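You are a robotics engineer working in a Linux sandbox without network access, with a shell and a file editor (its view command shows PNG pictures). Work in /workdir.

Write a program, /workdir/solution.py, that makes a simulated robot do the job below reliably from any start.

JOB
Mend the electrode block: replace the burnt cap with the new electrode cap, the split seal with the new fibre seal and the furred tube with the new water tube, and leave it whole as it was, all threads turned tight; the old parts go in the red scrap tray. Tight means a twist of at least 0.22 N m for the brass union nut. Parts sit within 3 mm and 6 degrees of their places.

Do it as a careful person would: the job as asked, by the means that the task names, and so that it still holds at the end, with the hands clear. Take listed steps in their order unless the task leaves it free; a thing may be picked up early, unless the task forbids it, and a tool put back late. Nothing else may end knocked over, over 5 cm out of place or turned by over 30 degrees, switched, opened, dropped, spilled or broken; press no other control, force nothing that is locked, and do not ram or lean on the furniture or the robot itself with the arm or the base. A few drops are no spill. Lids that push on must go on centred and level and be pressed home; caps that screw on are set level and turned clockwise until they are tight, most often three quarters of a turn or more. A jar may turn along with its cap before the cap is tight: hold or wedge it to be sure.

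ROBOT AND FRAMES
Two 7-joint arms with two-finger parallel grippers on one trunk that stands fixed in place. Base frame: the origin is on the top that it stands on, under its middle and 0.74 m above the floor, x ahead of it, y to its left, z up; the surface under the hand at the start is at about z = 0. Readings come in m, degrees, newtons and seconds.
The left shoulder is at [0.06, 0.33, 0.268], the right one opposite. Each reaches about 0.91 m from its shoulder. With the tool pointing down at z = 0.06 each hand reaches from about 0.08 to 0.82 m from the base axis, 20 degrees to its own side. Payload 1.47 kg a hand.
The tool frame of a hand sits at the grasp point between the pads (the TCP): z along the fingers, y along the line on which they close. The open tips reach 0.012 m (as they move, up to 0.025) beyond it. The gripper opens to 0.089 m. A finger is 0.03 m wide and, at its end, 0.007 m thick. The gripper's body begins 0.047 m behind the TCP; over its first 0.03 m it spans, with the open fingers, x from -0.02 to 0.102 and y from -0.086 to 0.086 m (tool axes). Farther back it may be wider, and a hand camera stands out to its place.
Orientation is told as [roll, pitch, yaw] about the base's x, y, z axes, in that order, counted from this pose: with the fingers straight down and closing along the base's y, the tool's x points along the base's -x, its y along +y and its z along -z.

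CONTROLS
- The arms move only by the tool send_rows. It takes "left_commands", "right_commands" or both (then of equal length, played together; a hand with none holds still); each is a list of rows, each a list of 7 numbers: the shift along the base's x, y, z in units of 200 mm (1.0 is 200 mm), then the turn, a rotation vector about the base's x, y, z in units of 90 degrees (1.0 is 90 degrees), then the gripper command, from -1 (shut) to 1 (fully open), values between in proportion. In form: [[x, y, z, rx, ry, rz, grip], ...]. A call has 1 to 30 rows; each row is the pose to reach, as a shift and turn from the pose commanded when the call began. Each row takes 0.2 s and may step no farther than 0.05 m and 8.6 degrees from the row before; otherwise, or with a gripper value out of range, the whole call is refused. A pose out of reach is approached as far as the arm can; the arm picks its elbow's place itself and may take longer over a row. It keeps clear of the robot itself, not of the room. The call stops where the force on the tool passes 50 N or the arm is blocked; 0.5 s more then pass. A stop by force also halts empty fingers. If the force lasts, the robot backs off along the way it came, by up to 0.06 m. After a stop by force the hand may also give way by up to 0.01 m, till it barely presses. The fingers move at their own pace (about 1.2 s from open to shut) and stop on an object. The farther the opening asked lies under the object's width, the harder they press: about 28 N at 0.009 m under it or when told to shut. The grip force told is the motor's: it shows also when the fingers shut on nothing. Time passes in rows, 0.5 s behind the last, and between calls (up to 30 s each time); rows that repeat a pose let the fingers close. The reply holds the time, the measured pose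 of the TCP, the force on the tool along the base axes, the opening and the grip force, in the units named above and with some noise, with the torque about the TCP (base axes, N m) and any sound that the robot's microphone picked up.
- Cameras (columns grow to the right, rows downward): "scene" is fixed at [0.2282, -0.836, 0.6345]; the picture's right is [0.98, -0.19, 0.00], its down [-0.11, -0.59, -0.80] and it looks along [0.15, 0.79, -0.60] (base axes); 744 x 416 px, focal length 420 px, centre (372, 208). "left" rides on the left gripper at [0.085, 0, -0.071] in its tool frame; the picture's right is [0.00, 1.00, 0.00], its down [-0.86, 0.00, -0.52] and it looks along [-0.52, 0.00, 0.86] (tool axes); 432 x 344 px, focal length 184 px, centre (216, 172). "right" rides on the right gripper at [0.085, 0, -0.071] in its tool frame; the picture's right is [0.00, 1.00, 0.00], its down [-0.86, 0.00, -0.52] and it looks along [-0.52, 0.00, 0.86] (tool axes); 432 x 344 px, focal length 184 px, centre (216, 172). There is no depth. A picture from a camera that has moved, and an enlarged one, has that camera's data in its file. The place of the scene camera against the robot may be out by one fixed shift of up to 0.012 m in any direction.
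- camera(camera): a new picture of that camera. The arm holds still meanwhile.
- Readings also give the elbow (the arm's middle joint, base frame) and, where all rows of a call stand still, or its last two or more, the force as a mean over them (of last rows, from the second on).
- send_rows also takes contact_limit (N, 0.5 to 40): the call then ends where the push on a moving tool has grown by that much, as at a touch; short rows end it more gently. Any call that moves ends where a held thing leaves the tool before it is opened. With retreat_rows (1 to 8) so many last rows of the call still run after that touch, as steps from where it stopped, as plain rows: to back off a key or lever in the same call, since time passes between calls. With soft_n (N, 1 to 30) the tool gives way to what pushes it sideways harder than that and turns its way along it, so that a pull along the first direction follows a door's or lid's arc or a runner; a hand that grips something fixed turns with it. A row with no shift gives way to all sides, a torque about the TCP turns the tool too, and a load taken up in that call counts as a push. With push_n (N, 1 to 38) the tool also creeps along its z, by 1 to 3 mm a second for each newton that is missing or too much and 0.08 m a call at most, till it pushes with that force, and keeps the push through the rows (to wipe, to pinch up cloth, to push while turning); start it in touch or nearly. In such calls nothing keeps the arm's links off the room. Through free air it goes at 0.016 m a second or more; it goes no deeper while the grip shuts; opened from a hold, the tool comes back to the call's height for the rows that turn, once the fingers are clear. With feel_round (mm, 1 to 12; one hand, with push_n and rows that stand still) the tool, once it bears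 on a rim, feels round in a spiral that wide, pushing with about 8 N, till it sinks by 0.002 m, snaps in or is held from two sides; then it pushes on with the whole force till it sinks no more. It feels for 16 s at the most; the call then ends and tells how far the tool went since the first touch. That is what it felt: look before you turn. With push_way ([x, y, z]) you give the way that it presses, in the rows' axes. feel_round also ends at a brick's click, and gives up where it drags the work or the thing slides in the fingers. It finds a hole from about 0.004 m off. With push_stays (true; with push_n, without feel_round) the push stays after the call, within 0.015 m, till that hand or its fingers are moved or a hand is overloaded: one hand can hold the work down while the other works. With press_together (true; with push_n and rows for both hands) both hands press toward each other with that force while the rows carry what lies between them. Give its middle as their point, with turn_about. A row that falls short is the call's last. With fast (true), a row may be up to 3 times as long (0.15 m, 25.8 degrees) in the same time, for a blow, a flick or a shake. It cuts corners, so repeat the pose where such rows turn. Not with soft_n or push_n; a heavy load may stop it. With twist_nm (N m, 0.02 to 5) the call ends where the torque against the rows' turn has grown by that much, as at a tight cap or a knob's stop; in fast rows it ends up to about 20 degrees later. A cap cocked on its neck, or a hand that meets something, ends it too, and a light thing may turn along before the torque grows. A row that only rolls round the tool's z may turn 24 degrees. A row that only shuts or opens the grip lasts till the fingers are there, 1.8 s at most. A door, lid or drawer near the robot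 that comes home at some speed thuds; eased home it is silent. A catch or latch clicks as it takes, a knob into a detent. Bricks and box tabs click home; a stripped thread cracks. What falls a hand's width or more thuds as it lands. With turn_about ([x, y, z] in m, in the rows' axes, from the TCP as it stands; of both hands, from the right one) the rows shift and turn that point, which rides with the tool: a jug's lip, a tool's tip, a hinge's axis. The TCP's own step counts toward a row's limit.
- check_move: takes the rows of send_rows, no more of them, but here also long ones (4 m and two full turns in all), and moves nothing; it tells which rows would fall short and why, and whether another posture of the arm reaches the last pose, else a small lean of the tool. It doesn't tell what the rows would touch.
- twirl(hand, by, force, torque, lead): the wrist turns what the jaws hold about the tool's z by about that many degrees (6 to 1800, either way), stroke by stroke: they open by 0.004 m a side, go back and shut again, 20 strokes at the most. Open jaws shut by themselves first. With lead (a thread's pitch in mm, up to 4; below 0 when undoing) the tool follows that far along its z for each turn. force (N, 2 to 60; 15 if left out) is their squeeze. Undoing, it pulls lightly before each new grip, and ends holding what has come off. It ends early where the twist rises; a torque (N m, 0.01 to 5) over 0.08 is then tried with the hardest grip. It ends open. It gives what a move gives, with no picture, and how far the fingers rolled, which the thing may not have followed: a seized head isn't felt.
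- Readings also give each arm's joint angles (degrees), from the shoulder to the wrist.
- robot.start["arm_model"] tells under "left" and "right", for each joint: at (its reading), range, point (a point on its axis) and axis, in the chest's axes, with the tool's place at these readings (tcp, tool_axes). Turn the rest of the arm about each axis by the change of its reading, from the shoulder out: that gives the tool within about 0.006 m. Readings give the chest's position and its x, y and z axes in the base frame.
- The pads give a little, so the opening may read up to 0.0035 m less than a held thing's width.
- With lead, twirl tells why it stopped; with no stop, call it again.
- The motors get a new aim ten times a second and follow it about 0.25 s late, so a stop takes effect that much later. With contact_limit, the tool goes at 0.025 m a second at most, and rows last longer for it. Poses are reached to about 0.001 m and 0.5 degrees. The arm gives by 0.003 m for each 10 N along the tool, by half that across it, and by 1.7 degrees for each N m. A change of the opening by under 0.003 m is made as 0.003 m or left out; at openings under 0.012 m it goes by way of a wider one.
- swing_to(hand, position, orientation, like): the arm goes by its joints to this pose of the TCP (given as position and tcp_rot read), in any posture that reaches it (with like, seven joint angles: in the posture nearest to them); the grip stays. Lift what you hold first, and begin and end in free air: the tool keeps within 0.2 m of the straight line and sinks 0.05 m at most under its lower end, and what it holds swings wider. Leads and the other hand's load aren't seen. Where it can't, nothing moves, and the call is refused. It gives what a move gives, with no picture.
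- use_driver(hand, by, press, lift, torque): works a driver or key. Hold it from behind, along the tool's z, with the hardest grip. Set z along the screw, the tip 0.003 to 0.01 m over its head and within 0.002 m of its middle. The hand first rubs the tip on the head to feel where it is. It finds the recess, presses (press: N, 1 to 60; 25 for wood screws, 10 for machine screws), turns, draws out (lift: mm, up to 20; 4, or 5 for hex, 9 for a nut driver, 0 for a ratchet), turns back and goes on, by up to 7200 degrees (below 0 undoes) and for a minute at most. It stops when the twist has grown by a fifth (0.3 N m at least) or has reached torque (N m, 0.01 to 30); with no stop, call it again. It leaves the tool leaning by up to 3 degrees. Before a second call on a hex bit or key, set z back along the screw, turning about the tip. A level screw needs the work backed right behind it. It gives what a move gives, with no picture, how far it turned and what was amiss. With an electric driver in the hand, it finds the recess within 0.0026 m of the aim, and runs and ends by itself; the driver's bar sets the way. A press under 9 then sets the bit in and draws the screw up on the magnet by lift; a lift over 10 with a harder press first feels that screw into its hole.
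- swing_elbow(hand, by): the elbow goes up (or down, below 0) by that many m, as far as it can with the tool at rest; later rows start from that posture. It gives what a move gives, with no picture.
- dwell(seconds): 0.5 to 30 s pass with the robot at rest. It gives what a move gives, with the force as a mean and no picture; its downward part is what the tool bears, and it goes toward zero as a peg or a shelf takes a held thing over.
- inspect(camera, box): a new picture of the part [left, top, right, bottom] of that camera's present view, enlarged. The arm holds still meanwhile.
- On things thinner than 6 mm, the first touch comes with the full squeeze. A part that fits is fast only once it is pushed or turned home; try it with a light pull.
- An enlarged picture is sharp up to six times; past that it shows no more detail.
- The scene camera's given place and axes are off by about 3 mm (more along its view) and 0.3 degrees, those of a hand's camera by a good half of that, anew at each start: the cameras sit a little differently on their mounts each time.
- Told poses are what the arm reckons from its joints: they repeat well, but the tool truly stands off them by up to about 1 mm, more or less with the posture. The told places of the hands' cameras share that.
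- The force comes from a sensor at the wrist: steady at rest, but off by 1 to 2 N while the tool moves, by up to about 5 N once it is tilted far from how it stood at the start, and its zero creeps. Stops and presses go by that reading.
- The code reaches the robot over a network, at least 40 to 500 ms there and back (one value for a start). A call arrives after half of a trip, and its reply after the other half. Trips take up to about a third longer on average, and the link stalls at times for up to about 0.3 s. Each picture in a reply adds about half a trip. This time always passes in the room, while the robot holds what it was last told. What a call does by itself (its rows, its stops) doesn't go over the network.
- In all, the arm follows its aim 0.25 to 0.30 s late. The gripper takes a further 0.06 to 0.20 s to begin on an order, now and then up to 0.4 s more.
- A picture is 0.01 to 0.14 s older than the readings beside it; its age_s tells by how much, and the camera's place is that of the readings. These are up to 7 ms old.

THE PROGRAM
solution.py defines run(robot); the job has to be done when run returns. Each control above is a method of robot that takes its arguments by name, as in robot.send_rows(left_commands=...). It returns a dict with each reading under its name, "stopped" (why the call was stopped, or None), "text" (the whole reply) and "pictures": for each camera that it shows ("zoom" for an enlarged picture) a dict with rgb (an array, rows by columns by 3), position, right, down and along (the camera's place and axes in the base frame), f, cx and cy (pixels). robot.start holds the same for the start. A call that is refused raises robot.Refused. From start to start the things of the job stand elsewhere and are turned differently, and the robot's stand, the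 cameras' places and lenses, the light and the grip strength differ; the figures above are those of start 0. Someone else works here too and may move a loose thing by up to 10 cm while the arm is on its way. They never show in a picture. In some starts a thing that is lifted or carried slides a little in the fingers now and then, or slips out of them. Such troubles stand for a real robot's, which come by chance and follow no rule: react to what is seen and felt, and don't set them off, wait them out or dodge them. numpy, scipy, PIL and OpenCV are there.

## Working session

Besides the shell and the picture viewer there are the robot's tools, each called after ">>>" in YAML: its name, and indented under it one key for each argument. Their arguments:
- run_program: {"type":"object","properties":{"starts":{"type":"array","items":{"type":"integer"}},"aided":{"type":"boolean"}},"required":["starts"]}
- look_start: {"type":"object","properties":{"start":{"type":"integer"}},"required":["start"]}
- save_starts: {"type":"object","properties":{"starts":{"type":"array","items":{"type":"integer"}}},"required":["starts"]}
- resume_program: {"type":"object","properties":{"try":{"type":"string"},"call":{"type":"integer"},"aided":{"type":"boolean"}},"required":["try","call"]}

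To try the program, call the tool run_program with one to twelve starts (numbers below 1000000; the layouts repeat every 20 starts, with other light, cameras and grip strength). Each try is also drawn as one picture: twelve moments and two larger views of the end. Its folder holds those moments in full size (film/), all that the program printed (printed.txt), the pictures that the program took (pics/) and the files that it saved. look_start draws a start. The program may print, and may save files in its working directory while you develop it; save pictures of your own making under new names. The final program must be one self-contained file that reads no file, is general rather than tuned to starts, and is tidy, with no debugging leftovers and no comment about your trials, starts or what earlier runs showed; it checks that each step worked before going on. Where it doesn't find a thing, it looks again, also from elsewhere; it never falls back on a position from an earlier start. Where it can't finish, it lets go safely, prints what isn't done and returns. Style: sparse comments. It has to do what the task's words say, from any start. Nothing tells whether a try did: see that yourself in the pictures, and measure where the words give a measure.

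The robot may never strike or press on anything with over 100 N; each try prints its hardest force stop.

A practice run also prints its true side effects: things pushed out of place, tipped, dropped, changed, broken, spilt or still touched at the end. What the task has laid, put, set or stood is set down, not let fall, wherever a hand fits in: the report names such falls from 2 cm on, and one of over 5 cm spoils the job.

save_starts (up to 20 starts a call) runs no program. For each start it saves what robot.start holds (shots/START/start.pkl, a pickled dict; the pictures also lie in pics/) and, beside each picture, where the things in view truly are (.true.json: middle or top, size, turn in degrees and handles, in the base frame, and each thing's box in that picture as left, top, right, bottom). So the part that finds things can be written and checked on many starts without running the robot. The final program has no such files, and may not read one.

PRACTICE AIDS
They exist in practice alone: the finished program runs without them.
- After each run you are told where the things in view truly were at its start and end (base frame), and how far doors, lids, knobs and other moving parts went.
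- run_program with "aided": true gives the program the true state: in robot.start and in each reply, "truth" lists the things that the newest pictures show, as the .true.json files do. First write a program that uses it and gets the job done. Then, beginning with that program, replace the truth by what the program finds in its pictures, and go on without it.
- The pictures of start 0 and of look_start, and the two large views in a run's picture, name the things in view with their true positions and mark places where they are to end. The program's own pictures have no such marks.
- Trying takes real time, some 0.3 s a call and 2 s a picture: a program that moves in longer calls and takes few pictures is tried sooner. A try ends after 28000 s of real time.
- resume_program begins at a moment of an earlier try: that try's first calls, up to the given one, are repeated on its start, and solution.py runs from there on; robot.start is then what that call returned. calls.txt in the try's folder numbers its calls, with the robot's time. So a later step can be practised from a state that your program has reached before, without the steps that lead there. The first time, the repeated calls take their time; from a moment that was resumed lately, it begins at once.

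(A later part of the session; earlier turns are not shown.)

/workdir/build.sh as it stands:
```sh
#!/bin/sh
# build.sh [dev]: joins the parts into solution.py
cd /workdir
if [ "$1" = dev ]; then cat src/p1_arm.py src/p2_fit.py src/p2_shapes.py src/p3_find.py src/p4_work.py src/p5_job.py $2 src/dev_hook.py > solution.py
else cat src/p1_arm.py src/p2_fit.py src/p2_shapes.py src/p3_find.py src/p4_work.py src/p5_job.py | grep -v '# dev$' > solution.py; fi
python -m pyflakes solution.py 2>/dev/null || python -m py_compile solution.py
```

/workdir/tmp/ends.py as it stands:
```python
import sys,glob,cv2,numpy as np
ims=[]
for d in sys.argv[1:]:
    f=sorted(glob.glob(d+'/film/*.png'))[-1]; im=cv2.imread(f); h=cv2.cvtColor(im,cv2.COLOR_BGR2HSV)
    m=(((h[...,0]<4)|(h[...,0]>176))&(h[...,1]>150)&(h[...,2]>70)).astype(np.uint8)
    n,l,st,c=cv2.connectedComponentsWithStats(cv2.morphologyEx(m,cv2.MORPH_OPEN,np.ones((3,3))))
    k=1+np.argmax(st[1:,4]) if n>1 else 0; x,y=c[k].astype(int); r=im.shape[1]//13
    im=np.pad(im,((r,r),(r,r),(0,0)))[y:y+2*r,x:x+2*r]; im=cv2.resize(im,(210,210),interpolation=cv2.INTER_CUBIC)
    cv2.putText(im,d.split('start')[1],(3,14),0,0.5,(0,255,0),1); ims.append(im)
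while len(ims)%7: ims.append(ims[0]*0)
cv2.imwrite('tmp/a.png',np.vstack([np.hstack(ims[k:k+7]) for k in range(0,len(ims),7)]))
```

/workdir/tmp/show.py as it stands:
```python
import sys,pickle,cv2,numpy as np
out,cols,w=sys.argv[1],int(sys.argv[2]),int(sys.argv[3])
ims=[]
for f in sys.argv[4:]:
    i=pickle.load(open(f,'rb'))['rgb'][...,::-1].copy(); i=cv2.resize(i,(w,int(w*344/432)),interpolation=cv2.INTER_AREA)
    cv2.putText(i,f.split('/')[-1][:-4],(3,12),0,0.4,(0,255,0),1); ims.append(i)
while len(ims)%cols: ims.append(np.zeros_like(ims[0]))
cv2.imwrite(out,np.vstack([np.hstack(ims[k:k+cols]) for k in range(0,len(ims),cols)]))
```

>>> run_program:
  starts: [61,62,63,64,65,66,67,68]

```text
start 61: the program ran to its end; ended at 698 s after 399 calls; force stops 0; side effects: none; picture: runs/059_start61/film.png
truly, at the start (base frame, m): electrode shank middle [0.4, 0.155, 0.081], turned -90.0 degrees; fibre seal middle [0.225, 0.451, 0.028], turned -104.0 degrees; electrode shank middle [0.4, 0.085, 0.081], turned -90.0 degrees; water tube middle [0.328, 0.362, 0.032], turned -104.0 degrees; electrode shank middle [0.4, 0.015, 0.081], turned -90.0 degrees; electrode shank middle [0.4, -0.055, 0.081], turned -90.0 degrees; brass union nut middle [0.4, 0.155, 0.065], turned -90.0 degrees; electrode cap middle [0.508, -0.042, 0.011], turned 115.0 degrees; brass union nut middle [0.4, 0.085, 0.065], turned -90.0 degrees; electrode cap middle [0.4, 0.085, 0.117], turned -90.0 degrees; brass union nut middle [0.4, 0.015, 0.065], turned -90.0 degrees; electrode cap middle [0.4, 0.015, 0.117], turned -90.0 degrees; brass union nut middle [0.4, -0.055, 0.065], turned -90.0 degrees; electrode cap middle [0.4, -0.055, 0.117], turned -90.0 degrees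; burnt cap middle [0.4, 0.155, 0.117], turned -90.0 degrees; scrap tray top [0.367, -0.247, 0.004], turned -109.0 degrees
truly, at the end (base frame, m): electrode shank middle [0.4, 0.155, 0.081], turned -90.0 degrees; fibre seal middle [0.4, 0.085, 0.064], turned 122.0 degrees; electrode shank middle [0.4, 0.085, 0.081], turned -98.0 degrees; water tube middle [0.4, 0.015, 0.056], turned -127.0 degrees; electrode shank middle [0.4, 0.015, 0.081], turned -94.0 degrees; electrode shank middle [0.4, -0.055, 0.081], turned -90.0 degrees; brass union nut middle [0.4, 0.155, 0.065], turned -90.0 degrees; electrode cap middle [0.4, 0.155, 0.117], turned 108.0 degrees; brass union nut middle [0.4, 0.085, 0.065], turned 128.0 degrees; electrode cap middle [0.4, 0.085, 0.117], turned -98.0 degrees; brass union nut middle [0.4, 0.015, 0.065], turned 131.0 degrees; electrode cap middle [0.4, 0.015, 0.117], turned -94.0 degrees; brass union nut middle [0.4, -0.055, 0.065], turned -90.0 degrees; electrode cap middle [0.4, -0.055, 0.117], turned -90.0 degrees; burnt cap middle [0.392, -0.217, 0.015], turned -83.0 degrees; split seal middle [0.374, -0.27, 0.006], turned -94.0 degrees
[58s c30 p10] SLIP burnt cap [399.32 155.28 126.15] 0.0 22.5
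Trying again: the burnt cap slipped.
[559s c310 p58] NOTE slid tube [ 3.22 -0.26 -0.53] [-4.18  0.18] 0.76
The block is mended.

start 62: the program ran to its end; ended at 691 s after 371 calls; force stops 0; side effects: none; picture: runs/059_start62/film.png
truly, at the start (base frame, m): electrode shank middle [0.4, 0.105, 0.081], turned -90.0 degrees; fibre seal middle [0.3, 0.35, 0.028], turned -86.0 degrees; electrode shank middle [0.4, 0.035, 0.081], turned -90.0 degrees; water tube middle [0.426, 0.299, 0.032], turned -86.0 degrees; electrode shank middle [0.4, -0.035, 0.081], turned -90.0 degrees; electrode shank middle [0.4, -0.105, 0.081], turned -90.0 degrees; brass union nut middle [0.4, 0.105, 0.065], turned -90.0 degrees; electrode cap middle [0.197, 0.367, 0.011], turned 102.0 degrees; brass union nut middle [0.4, 0.035, 0.065], turned -90.0 degrees; electrode cap middle [0.4, 0.035, 0.117], turned -90.0 degrees; brass union nut middle [0.4, -0.035, 0.065], turned -90.0 degrees; electrode cap middle [0.4, -0.035, 0.117], turned -90.0 degrees; brass union nut middle [0.4, -0.105, 0.065], turned -90.0 degrees; electrode cap middle [0.4, -0.105, 0.117], turned -90.0 degrees; burnt cap middle [0.4, 0.105, 0.117], turned -90.0 degrees; scrap tray top [0.307, -0.291, 0.004], turned -110.0 degrees
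truly, at the end (base frame, m): electrode shank middle [0.4, 0.105, 0.081], turned -90.0 degrees; fibre seal middle [0.4, 0.035, 0.064], turned 132.0 degrees; electrode shank middle [0.4, 0.035, 0.081], turned -98.0 degrees; water tube middle [0.4, -0.035, 0.056], turned -113.0 degrees; electrode shank middle [0.4, -0.035, 0.081], turned -93.0 degrees; electrode shank middle [0.4, -0.105, 0.081], turned -90.0 degrees; brass union nut middle [0.4, 0.105, 0.065], turned -90.0 degrees; electrode cap middle [0.4, 0.105, 0.117], turned -69.0 degrees; brass union nut middle [0.4, 0.035, 0.065], turned 132.0 degrees; electrode cap middle [0.4, 0.035, 0.117], turned -98.0 degrees; brass union nut middle [0.4, -0.035, 0.065], turned 139.0 degrees; electrode cap middle [0.4, -0.035, 0.117], turned -93.0 degrees; brass union nut middle [0.4, -0.105, 0.065], turned -90.0 degrees; electrode cap middle [0.4, -0.105, 0.117], turned -90.0 degrees; burnt cap middle [0.333, -0.264, 0.015], turned -143.0 degrees; split seal middle [0.315, -0.316, 0.006], turned -96.0 degrees
The block is mended.

start 63: the program ran to its end; ended at 679 s after 375 calls; force stops 0; side effects: none; picture: runs/059_start63/film.png
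truly, at the start (base frame, m): electrode shank middle [0.4, 0.105, 0.081], turned -90.0 degrees; fibre seal middle [0.244, 0.36, 0.028], turned -66.0 degrees; electrode shank middle [0.4, 0.035, 0.081], turned -90.0 degrees; water tube middle [0.38, 0.355, 0.032], turned -66.0 degrees; electrode shank middle [0.4, -0.035, 0.081], turned -90.0 degrees; electrode shank middle [0.4, -0.105, 0.081], turned -90.0 degrees; brass union nut middle [0.4, 0.105, 0.065], turned -90.0 degrees; electrode cap middle [0.308, -0.044, 0.011], turned 98.0 degrees; brass union nut middle [0.4, 0.035, 0.065], turned -90.0 degrees; electrode cap middle [0.4, 0.035, 0.117], turned -90.0 degrees; brass union nut middle [0.4, -0.035, 0.065], turned -90.0 degrees; electrode cap middle [0.4, -0.035, 0.117], turned -90.0 degrees; brass union nut middle [0.4, -0.105, 0.065], turned -90.0 degrees; electrode cap middle [0.4, -0.105, 0.117], turned -90.0 degrees; burnt cap middle [0.4, 0.105, 0.117], turned -90.0 degrees; scrap tray top [0.28, -0.272, 0.004], turned -104.0 degrees
truly, at the end (base frame, m): electrode shank middle [0.4, 0.105, 0.081], turned -90.0 degrees; fibre seal middle [0.4, 0.035, 0.064], turned 143.0 degrees; electrode shank middle [0.4, 0.035, 0.081], turned -99.0 degrees; water tube middle [0.4, -0.035, 0.056], turned -102.0 degrees; electrode shank middle [0.4, -0.035, 0.081], turned -93.0 degrees; electrode shank middle [0.4, -0.105, 0.081], turned -90.0 degrees; brass union nut middle [0.4, 0.105, 0.065], turned -90.0 degrees; electrode cap middle [0.4, 0.105, 0.117], turned 121.0 degrees; brass union nut middle [0.4, 0.035, 0.065], turned 133.0 degrees; electrode cap middle [0.4, 0.035, 0.117], turned -99.0 degrees; brass union nut middle [0.4, -0.035, 0.065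], turned 137.0 degrees; electrode cap middle [0.4, -0.035, 0.117], turned -93.0 degrees; brass union nut middle [0.4, -0.105, 0.065], turned -90.0 degrees; electrode cap middle [0.4, -0.105, 0.117], turned -90.0 degrees; burnt cap middle [0.304, -0.243, 0.015], turned -142.0 degrees; split seal middle [0.29, -0.297, 0.006], turned -91.0 degrees
The block is mended.

start 64: the program ran to its end; ended at 756 s after 354 calls; force stops 0; side effects: none; picture: runs/059_start64/film.png
truly, at the start (base frame, m): electrode shank middle [0.35, 0.055, 0.081], turned -90.0 degrees; fibre seal middle [0.275, 0.318, 0.028], turned -83.0 degrees; electrode shank middle [0.35, -0.015, 0.081], turned -90.0 degrees; water tube middle [0.404, 0.273, 0.032], turned -83.0 degrees; electrode shank middle [0.35, -0.085, 0.081], turned -90.0 degrees; electrode shank middle [0.35, -0.155, 0.081], turned -90.0 degrees; brass union nut middle [0.35, 0.055, 0.065], turned -90.0 degrees; electrode cap middle [0.235, -0.054, 0.011], turned -165.0 degrees; brass union nut middle [0.35, -0.015, 0.065], turned -90.0 degrees; electrode cap middle [0.35, -0.015, 0.117], turned -90.0 degrees; brass union nut middle [0.35, -0.085, 0.065], turned -90.0 degrees; electrode cap middle [0.35, -0.085, 0.117], turned -90.0 degrees; brass union nut middle [0.35, -0.155, 0.065], turned -90.0 degrees; electrode cap middle [0.35, -0.155, 0.117], turned -90.0 degrees; burnt cap middle [0.35, 0.055, 0.117], turned -90.0 degrees; scrap tray top [0.225, -0.273, 0.004], turned -68.0 degrees
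truly, at the end (base frame, m): electrode shank middle [0.35, 0.055, 0.081], turned -90.0 degrees; fibre seal middle [0.35, -0.016, 0.064], turned 140.0 degrees; electrode shank middle [0.35, -0.015, 0.081], turned -97.0 degrees; water tube middle [0.35, -0.085, 0.056], turned -89.0 degrees; electrode shank middle [0.35, -0.086, 0.081], turned -97.0 degrees; electrode shank middle [0.35, -0.155, 0.081], turned -90.0 degrees; brass union nut middle [0.35, 0.055, 0.065], turned -90.0 degrees; electrode cap middle [0.35, 0.055, 0.117], turned -144.0 degrees; brass union nut middle [0.35, -0.015, 0.065], turned 141.0 degrees; electrode cap middle [0.35, -0.015, 0.117], turned -97.0 degrees; brass union nut middle [0.35, -0.085, 0.065], turned 147.0 degrees; electrode cap middle [0.35, -0.086, 0.117], turned -97.0 degrees; brass union nut middle [0.35, -0.155, 0.065], turned -90.0 degrees; electrode cap middle [0.35, -0.155, 0.117], turned -90.0 degrees; burnt cap middle [0.255, -0.299, 0.015], turned -115.0 degrees; split seal middle [0.226, -0.234, 0.006], turned -180.0 degrees
[278s c132 p32] NOTE lowered split seal True [0.24 0.54 2.63]
The block is mended.

start 65: the program ran to its end; ended at 697 s after 382 calls; force stops 0; side effects: none; picture: runs/059_start65/film.png
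truly, at the start (base frame, m): electrode shank middle [0.4, 0.105, 0.081], turned -90.0 degrees; fibre seal middle [0.221, 0.365, 0.028], turned -85.0 degrees; electrode shank middle [0.4, 0.035, 0.081], turned -90.0 degrees; water tube middle [0.348, 0.316, 0.032], turned -85.0 degrees; electrode shank middle [0.4, -0.035, 0.081], turned -90.0 degrees; electrode shank middle [0.4, -0.105, 0.081], turned -90.0 degrees; brass union nut middle [0.4, 0.105, 0.065], turned -90.0 degrees; electrode cap middle [0.226, 0.052, 0.011], turned -164.0 degrees; brass union nut middle [0.4, 0.035, 0.065], turned -90.0 degrees; electrode cap middle [0.4, 0.035, 0.117], turned -90.0 degrees; brass union nut middle [0.4, -0.035, 0.065], turned -90.0 degrees; electrode cap middle [0.4, -0.035, 0.117], turned -90.0 degrees; brass union nut middle [0.4, -0.105, 0.065], turned -90.0 degrees; electrode cap middle [0.4, -0.105, 0.117], turned -90.0 degrees; burnt cap middle [0.4, 0.105, 0.117], turned -90.0 degrees; scrap tray top [0.288, -0.273, 0.004], turned -108.0 degrees
truly, at the end (base frame, m): electrode shank middle [0.4, 0.105, 0.081], turned -90.0 degrees; fibre seal middle [0.4, 0.035, 0.064], turned 144.0 degrees; electrode shank middle [0.4, 0.035, 0.081], turned -99.0 degrees; water tube middle [0.4, -0.035, 0.056], turned -116.0 degrees; electrode shank middle [0.4, -0.035, 0.081], turned -93.0 degrees; electrode shank middle [0.4, -0.105, 0.081], turned -90.0 degrees; brass union nut middle [0.4, 0.105, 0.065], turned -90.0 degrees; electrode cap middle [0.4, 0.105, 0.117], turned -140.0 degrees; brass union nut middle [0.4, 0.035, 0.065], turned 132.0 degrees; electrode cap middle [0.4, 0.035, 0.117], turned -99.0 degrees; brass union nut middle [0.4, -0.035, 0.065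], turned 137.0 degrees; electrode cap middle [0.4, -0.035, 0.117], turned -93.0 degrees; brass union nut middle [0.4, -0.105, 0.065], turned -90.0 degrees; electrode cap middle [0.4, -0.105, 0.117], turned -90.0 degrees; burnt cap middle [0.315, -0.247, 0.015], turned -144.0 degrees; split seal middle [0.297, -0.298, 0.006], turned -96.0 degrees
The block is mended.

start 66: the program ran to its end; ended at 736 s after 391 calls; force stops 0; side effects: none; picture: runs/059_start66/film.png
truly, at the start (base frame, m): electrode shank middle [0.35, 0.205, 0.081], turned -90.0 degrees; fibre seal middle [0.26, 0.5, 0.028], turned -95.0 degrees; electrode shank middle [0.35, 0.135, 0.081], turned -90.0 degrees; water tube middle [0.377, 0.43, 0.032], turned -95.0 degrees; electrode shank middle [0.35, 0.065, 0.081], turned -90.0 degrees; electrode shank middle [0.35, -0.005, 0.081], turned -90.0 degrees; brass union nut middle [0.35, 0.205, 0.065], turned -90.0 degrees; electrode cap middle [0.101, 0.175, 0.011], turned -65.0 degrees; brass union nut middle [0.35, 0.135, 0.065], turned -90.0 degrees; electrode cap middle [0.35, 0.135, 0.117], turned -90.0 degrees; brass union nut middle [0.35, 0.065, 0.065], turned -90.0 degrees; electrode cap middle [0.35, 0.065, 0.117], turned -90.0 degrees; brass union nut middle [0.35, -0.005, 0.065], turned -90.0 degrees; electrode cap middle [0.35, -0.005, 0.117], turned -90.0 degrees; burnt cap middle [0.35, 0.205, 0.117], turned -90.0 degrees; scrap tray top [0.243, -0.22, 0.004], turned -77.0 degrees
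truly, at the end (base frame, m): electrode shank middle [0.35, 0.205, 0.081], turned -90.0 degrees; fibre seal middle [0.35, 0.135, 0.064], turned 135.0 degrees; electrode shank middle [0.35, 0.135, 0.081], turned -94.0 degrees; water tube middle [0.35, 0.065, 0.056], turned -126.0 degrees; electrode shank middle [0.349, 0.065, 0.081], turned -93.0 degrees; electrode shank middle [0.35, -0.005, 0.081], turned -90.0 degrees; brass union nut middle [0.35, 0.205, 0.065], turned -90.0 degrees; electrode cap middle [0.35, 0.205, 0.117], turned -132.0 degrees; brass union nut middle [0.35, 0.135, 0.065], turned 127.0 degrees; electrode cap middle [0.35, 0.135, 0.117], turned -94.0 degrees; brass union nut middle [0.35, 0.065, 0.065], turned 130.0 degrees; electrode cap middle [0.349, 0.065, 0.117], turned -93.0 degrees; brass union nut middle [0.35, -0.005, 0.065], turned -90.0 degrees; electrode cap middle [0.35, -0.005, 0.117], turned -90.0 degrees; burnt cap middle [0.251, -0.181, 0.015], turned -118.0 degrees; scrap tray top [0.243, -0.22, 0.004], turned -77.0 degrees
The block is mended.

start 67: the program ran to its end; ended at 718 s after 397 calls; force stops 0; side effects: none; picture: runs/059_start67/film.png
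truly, at the start (base frame, m): electrode shank middle [0.4, 0.005, 0.081], turned -90.0 degrees; fibre seal middle [0.233, 0.302, 0.028], turned -107.0 degrees; electrode shank middle [0.4, -0.065, 0.081], turned -90.0 degrees; water tube middle [0.332, 0.209, 0.032], turned -107.0 degrees; electrode shank middle [0.4, -0.135, 0.081], turned -90.0 degrees; electrode shank middle [0.4, -0.205, 0.081], turned -90.0 degrees; brass union nut middle [0.4, 0.005, 0.065], turned -90.0 degrees; electrode cap middle [0.502, -0.174, 0.011], turned -145.0 degrees; brass union nut middle [0.4, -0.065, 0.065], turned -90.0 degrees; electrode cap middle [0.4, -0.065, 0.117], turned -90.0 degrees; brass union nut middle [0.4, -0.135, 0.065], turned -90.0 degrees; electrode cap middle [0.4, -0.135, 0.117], turned -90.0 degrees; brass union nut middle [0.4, -0.205, 0.065], turned -90.0 degrees; electrode cap middle [0.4, -0.205, 0.117], turned -90.0 degrees; burnt cap middle [0.4, 0.005, 0.117], turned -90.0 degrees; scrap tray top [0.23, -0.37, 0.004], turned -89.0 degrees
truly, at the end (base frame, m): electrode shank middle [0.4, 0.005, 0.081], turned -90.0 degrees; fibre seal middle [0.4, -0.065, 0.064], turned 147.0 degrees; electrode shank middle [0.4, -0.065, 0.081], turned -100.0 degrees; electrode shank middle [0.4, -0.136, 0.081], turned -93.0 degrees; electrode shank middle [0.4, -0.205, 0.081], turned -90.0 degrees; brass union nut middle [0.4, 0.005, 0.065], turned -90.0 degrees; electrode cap middle [0.4, 0.005, 0.117], turned -177.0 degrees; brass union nut middle [0.4, -0.065, 0.065], turned 142.0 degrees; electrode cap middle [0.4, -0.065, 0.117], turned -100.0 degrees; brass union nut middle [0.4, -0.135, 0.065], turned 148.0 degrees; electrode cap middle [0.4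, -0.136, 0.117], turned -94.0 degrees; brass union nut middle [0.4, -0.205, 0.065], turned -90.0 degrees; electrode cap middle [0.4, -0.205, 0.117], turned -90.0 degrees; burnt cap middle [0.251, -0.405, 0.015], turned 74.0 degrees; split seal middle [0.246, -0.349, 0.006], turned 154.0 degrees; furred tube middle [0.223, -0.373, 0.008], turned -100.0 degrees
[242s c127 p34] NOTE slid shank [-1.34 -0.69 16.64] [1.6  0.61] 0.41
[280s c149 p37] NOTE lowered split seal True [ 0.22 -0.1   4.03]
The block is mended.

start 68: the program ran to its end; ended at 956 s after 464 calls; force stops 0; side effects: none; picture: runs/059_start68/film.png
truly, at the start (base frame, m): electrode shank middle [0.4, 0.155, 0.081], turned -90.0 degrees; fibre seal middle [0.329, 0.439, 0.028], turned -86.0 degrees; electrode shank middle [0.4, 0.085, 0.081], turned -90.0 degrees; water tube middle [0.455, 0.387, 0.032], turned -86.0 degrees; electrode shank middle [0.4, 0.015, 0.081], turned -90.0 degrees; electrode shank middle [0.4, -0.055, 0.081], turned -90.0 degrees; brass union nut middle [0.4, 0.155, 0.065], turned -90.0 degrees; electrode cap middle [0.17, 0.376, 0.011], turned -38.0 degrees; brass union nut middle [0.4, 0.085, 0.065], turned -90.0 degrees; electrode cap middle [0.4, 0.085, 0.117], turned -90.0 degrees; brass union nut middle [0.4, 0.015, 0.065], turned -90.0 degrees; electrode cap middle [0.4, 0.015, 0.117], turned -90.0 degrees; brass union nut middle [0.4, -0.055, 0.065], turned -90.0 degrees; electrode cap middle [0.4, -0.055, 0.117], turned -90.0 degrees; burnt cap middle [0.4, 0.155, 0.117], turned -90.0 degrees; scrap tray top [0.233, -0.185, 0.004], turned -94.0 degrees
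truly, at the end (base frame, m): electrode shank middle [0.4, 0.155, 0.081], turned -90.0 degrees; fibre seal middle [0.4, 0.085, 0.064], turned 146.0 degrees; electrode shank middle [0.4, 0.084, 0.081], turned -99.0 degrees; water tube middle [0.4, 0.015, 0.056], turned -126.0 degrees; electrode shank middle [0.4, 0.015, 0.081], turned -93.0 degrees; electrode shank middle [0.4, -0.055, 0.081], turned -90.0 degrees; brass union nut middle [0.4, 0.155, 0.065], turned -90.0 degrees; electrode cap middle [0.4, 0.155, 0.117], turned 151.0 degrees; brass union nut middle [0.4, 0.085, 0.065], turned 114.0 degrees; electrode cap middle [0.4, 0.084, 0.117], turned -99.0 degrees; brass union nut middle [0.4, 0.015, 0.065], turned 131.0 degrees; electrode cap middle [0.4, 0.015, 0.117], turned -93.0 degrees; brass union nut middle [0.4, -0.055, 0.065], turned -90.0 degrees; electrode cap middle [0.4, -0.055, 0.117], turned -90.0 degrees; burnt cap middle [0.251, -0.151, 0.015], turned -132.0 degrees; split seal middle [0.248, -0.207, 0.006], turned -65.0 degrees
[277s c128 p31] SLIP split seal [ 271.97 -153.93  194.53] 0.025 0.0
Trying again: the split seal slipped.
[328s c153 p40] NOTE rake split seal [ 203.52 -127.1     7.97] [ 1.   -0.09  0.  ] [ 0.17 -0.98  0.  ] [ 206.6 -135.6    7.8] [0.1 0.6 2.5]
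[335s c157 p40] NOTE rake split seal [ 203.52 -127.1     7.97] [ 1.   -0.09  0.  ] [ 0.17 -0.98  0.  ] [ 207.4 -140.4    7.8] [0.4 0.5 2.3]
[343s c161 p40] NOTE rake split seal [ 203.52 -127.1     7.97] [ 1.   -0.09  0.  ] [ 0.17 -0.98  0.  ] [ 209.9 -152.7    7.9] [0.3 0.6 2.5]
Trying again: the split seal lay too close to a wall.
[442s c206 p53] SLIP seal [399.47 329.93 153.83] 0.0254 0.0
Trying again: the seal slipped.
[684s c324 p68] NOTE lowered nut True [ 0.43 -0.19  3.3 ]
The block is mended.
```

```bash
cd /workdir && grep -v hyp runs/059_start67/log.txt | grep -B3 -A6 'slid shank' | cut -c1-220; grep -h 'regard shank' runs/05[89]_start*/log.txt | sed 's/.*seen//' | cut -c1-150 | awk '{print}' | sort | uniq | head -70 | cut -c1-120 | awk 'NR%3==0'; python tmp/show.py tmp/b.png 3 500 runs/059_start67/034_*.pkl runs/058_start58/051_*.pkl runs/059_start67/033_*.pkl; python tmp/ends.py runs/059_start6[1-8]; python - <<'E'
import cv2,numpy as np
a=cv2.imread('/workdir/tmp/a.png');b=cv2.imread('/workdir/tmp/b.png')
W=max(a.shape[1],b.shape[1]); cv2.imwrite('/workdir/tmp/a.png',np.vstack([np.pad(i,((0,0),(0,W-i.shape[1]),(0,0))) for i in (b,a)]))
E
```

```text
[223s c123 p33] insert shank {'force': 8, 'soft_n': 1} [ 0.66 -0.33 17.78]
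[240s c124 p33] insert shank {'force': 6, 'rows': 2, 'feel_round': 4} [-1.99  1.76 16.89]
[242s c127 p34] regard shank was [ 0.47 -0.5  59.42] [-0.15 -0.  ] seen [-0.87 -1.19 76.06] [1.6  0.61] q [0.24 0.24 0.24 0.41 0.11 0.15 0.39 0.4  0.2  0.17 0.19 0.15 0.15 0.12]
[242s c127 p34] NOTE slid shank [-1.34 -0.69 16.64] [1.6  0.61] 0.41
[247s c131 p34] insert shank None [-0.04 -0.52 12.23]
[249s c132 p34] insert shank {'force': 8, 'soft_n': 1} [-1.2   1.28  0.14]
[262s c139 p35] worn? split seal 0.8 0.0
[263s c141 p36] locate [400.2  -63.86  61.67] off [-1.11  1.91 -0.23] q 0.7
[263s c141 p36]    colour split seal 0.84
[268s c144 p36] grip split seal 0.0288 9.9 [0. 0. 1.] [-47.26   0.     0.  ]
 [ 0.08  0.26 60.16] [-0.73 -0.23] q [0.56 0.51 0.14 0.11 0.48 0.43]
 [ 0.12 -0.63 59.79] [-0.24  0.37] q [0.47 0.43 0.24 0.15 0.41 0.36]
 [ 0.2  -0.05 60.21] [-0.75 -0.15] q [0.48 0.44 0.19 0.17 0.42 0.38]
 [ 0.26  0.39 60.74] [-0.52 -0.01] q [0.58 0.53 0.23 0.17 0.52 0.48]
 [ 0.36  0.33 59.81] [-0.71 -0.3 ] q [0.55 0.5  0.22 0.1  0.47 0.42]
 [ 0.47 -0.5  59.42] [-0.15 -0.  ] q [0.53 0.48 0.27 0.12 0.45 0.4 ]
 [ 0.5   1.01 59.84] [-0.43  0.34] q [0.56 0.51 0.31 0.08 0.48 0.43]
 [ 0.54 -0.17 60.77] [-0.86 -0.04] q [0.47 0.42 0.15 0.18 0.42 0.36]
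 [ 0.58 -0.33 60.39] [-0.72  0.34] q [0.58 0.53 0.23 0.22 0.49 0.44]
 [ 0.72  0.16 60.03] [-0.59 -0.02] q [0.54 0.49 0.22 0.14 0.45 0.42]
 [ 0.78 -0.29 59.52] [-0.6   0.41] q [0.55 0.5  0.22 0.24 0.47 0.42]
 [ 0.87 -0.68 60.6 ] [-0.83  0.09] q [0.62 0.57 0.22 0.25 0.53 0.49]
 [ 1.01 -0.51 60.69] [-0.82  0.22] q [0.53 0.48 0.16 0.18 0.45 0.41]
 [-0.04  0.34 60.13] [-0.33 -0.15] q [0.57 0.52 0.32 0.19 0.49 0.43]
 [-0.07 -0.17 60.01] [-0.45 -0.03] q [0.6  0.55 0.25 0.13 0.53 0.49]
 [-0.23  1.39 60.89] [-0.42 -0.18] q [0.62 0.57 0.32 0.27 0.54 0.49]
 [-0.36  0.59 61.71] [-0.15 -0.32] q [0.48 0.43 0.26 0.22 0.39 0.34]
 [-0.75  0.16 60.07] [-0.33 -0.17] q [0.5  0.45 0.23 0.14 0.45 0.42]
 [-0.87 -1.19 76.06] [1.6  0.61] q [0.24 0.24 0.24 0.41 0.11 0.15 0.39 0.4  0.2  0.17 0.19 0.15 0.15 0.12]
```

View /workdir/tmp/a.png

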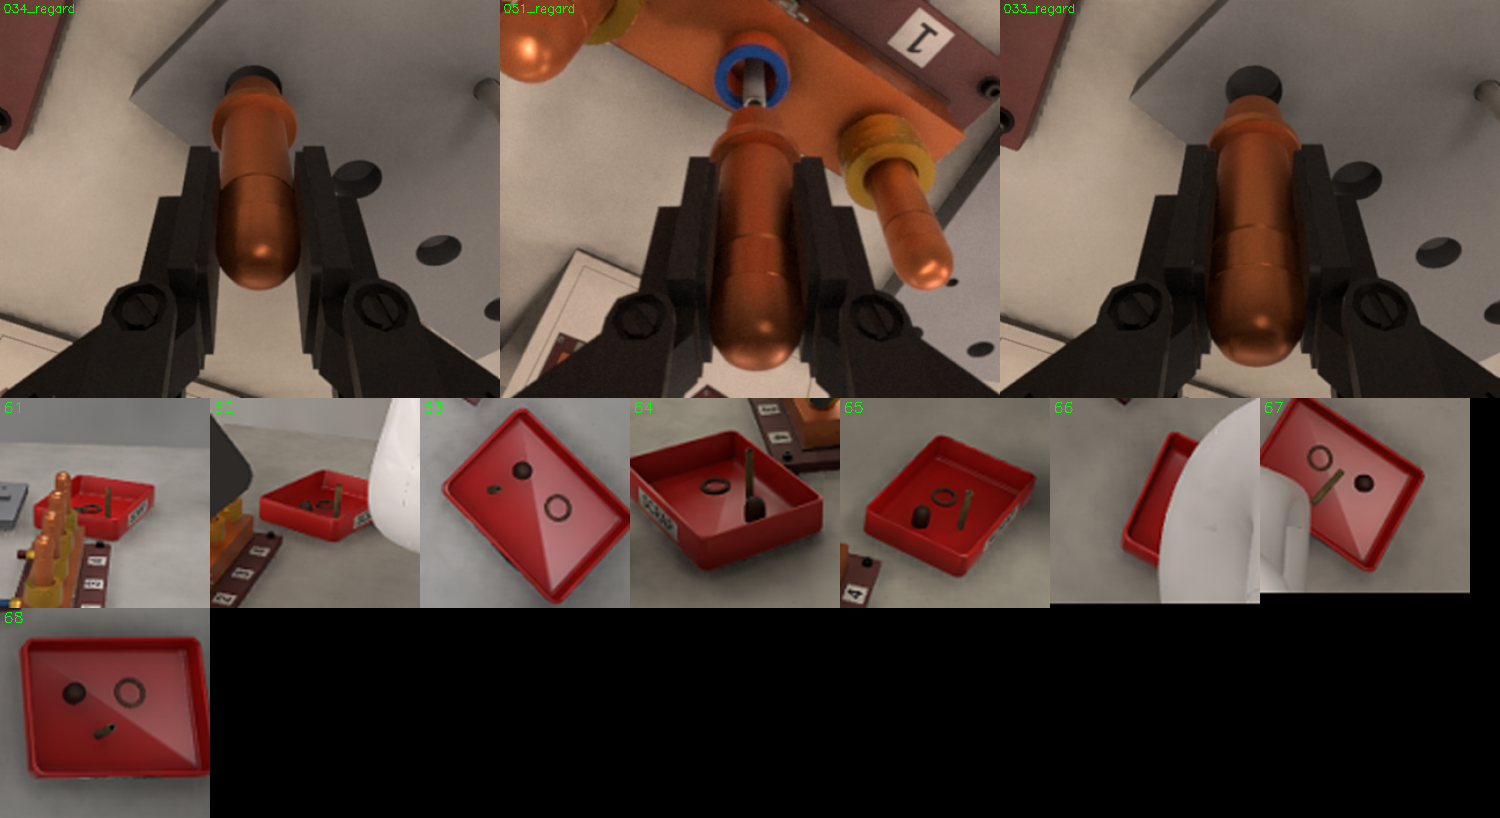

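```bash
cd /workdir
cp -r src keep/src_v10; sed -i 's/^SEED = .*/SEED = 4/' tmp/e10.py && ./build.sh dev tmp/e10.py
```

```text
(no output)
```

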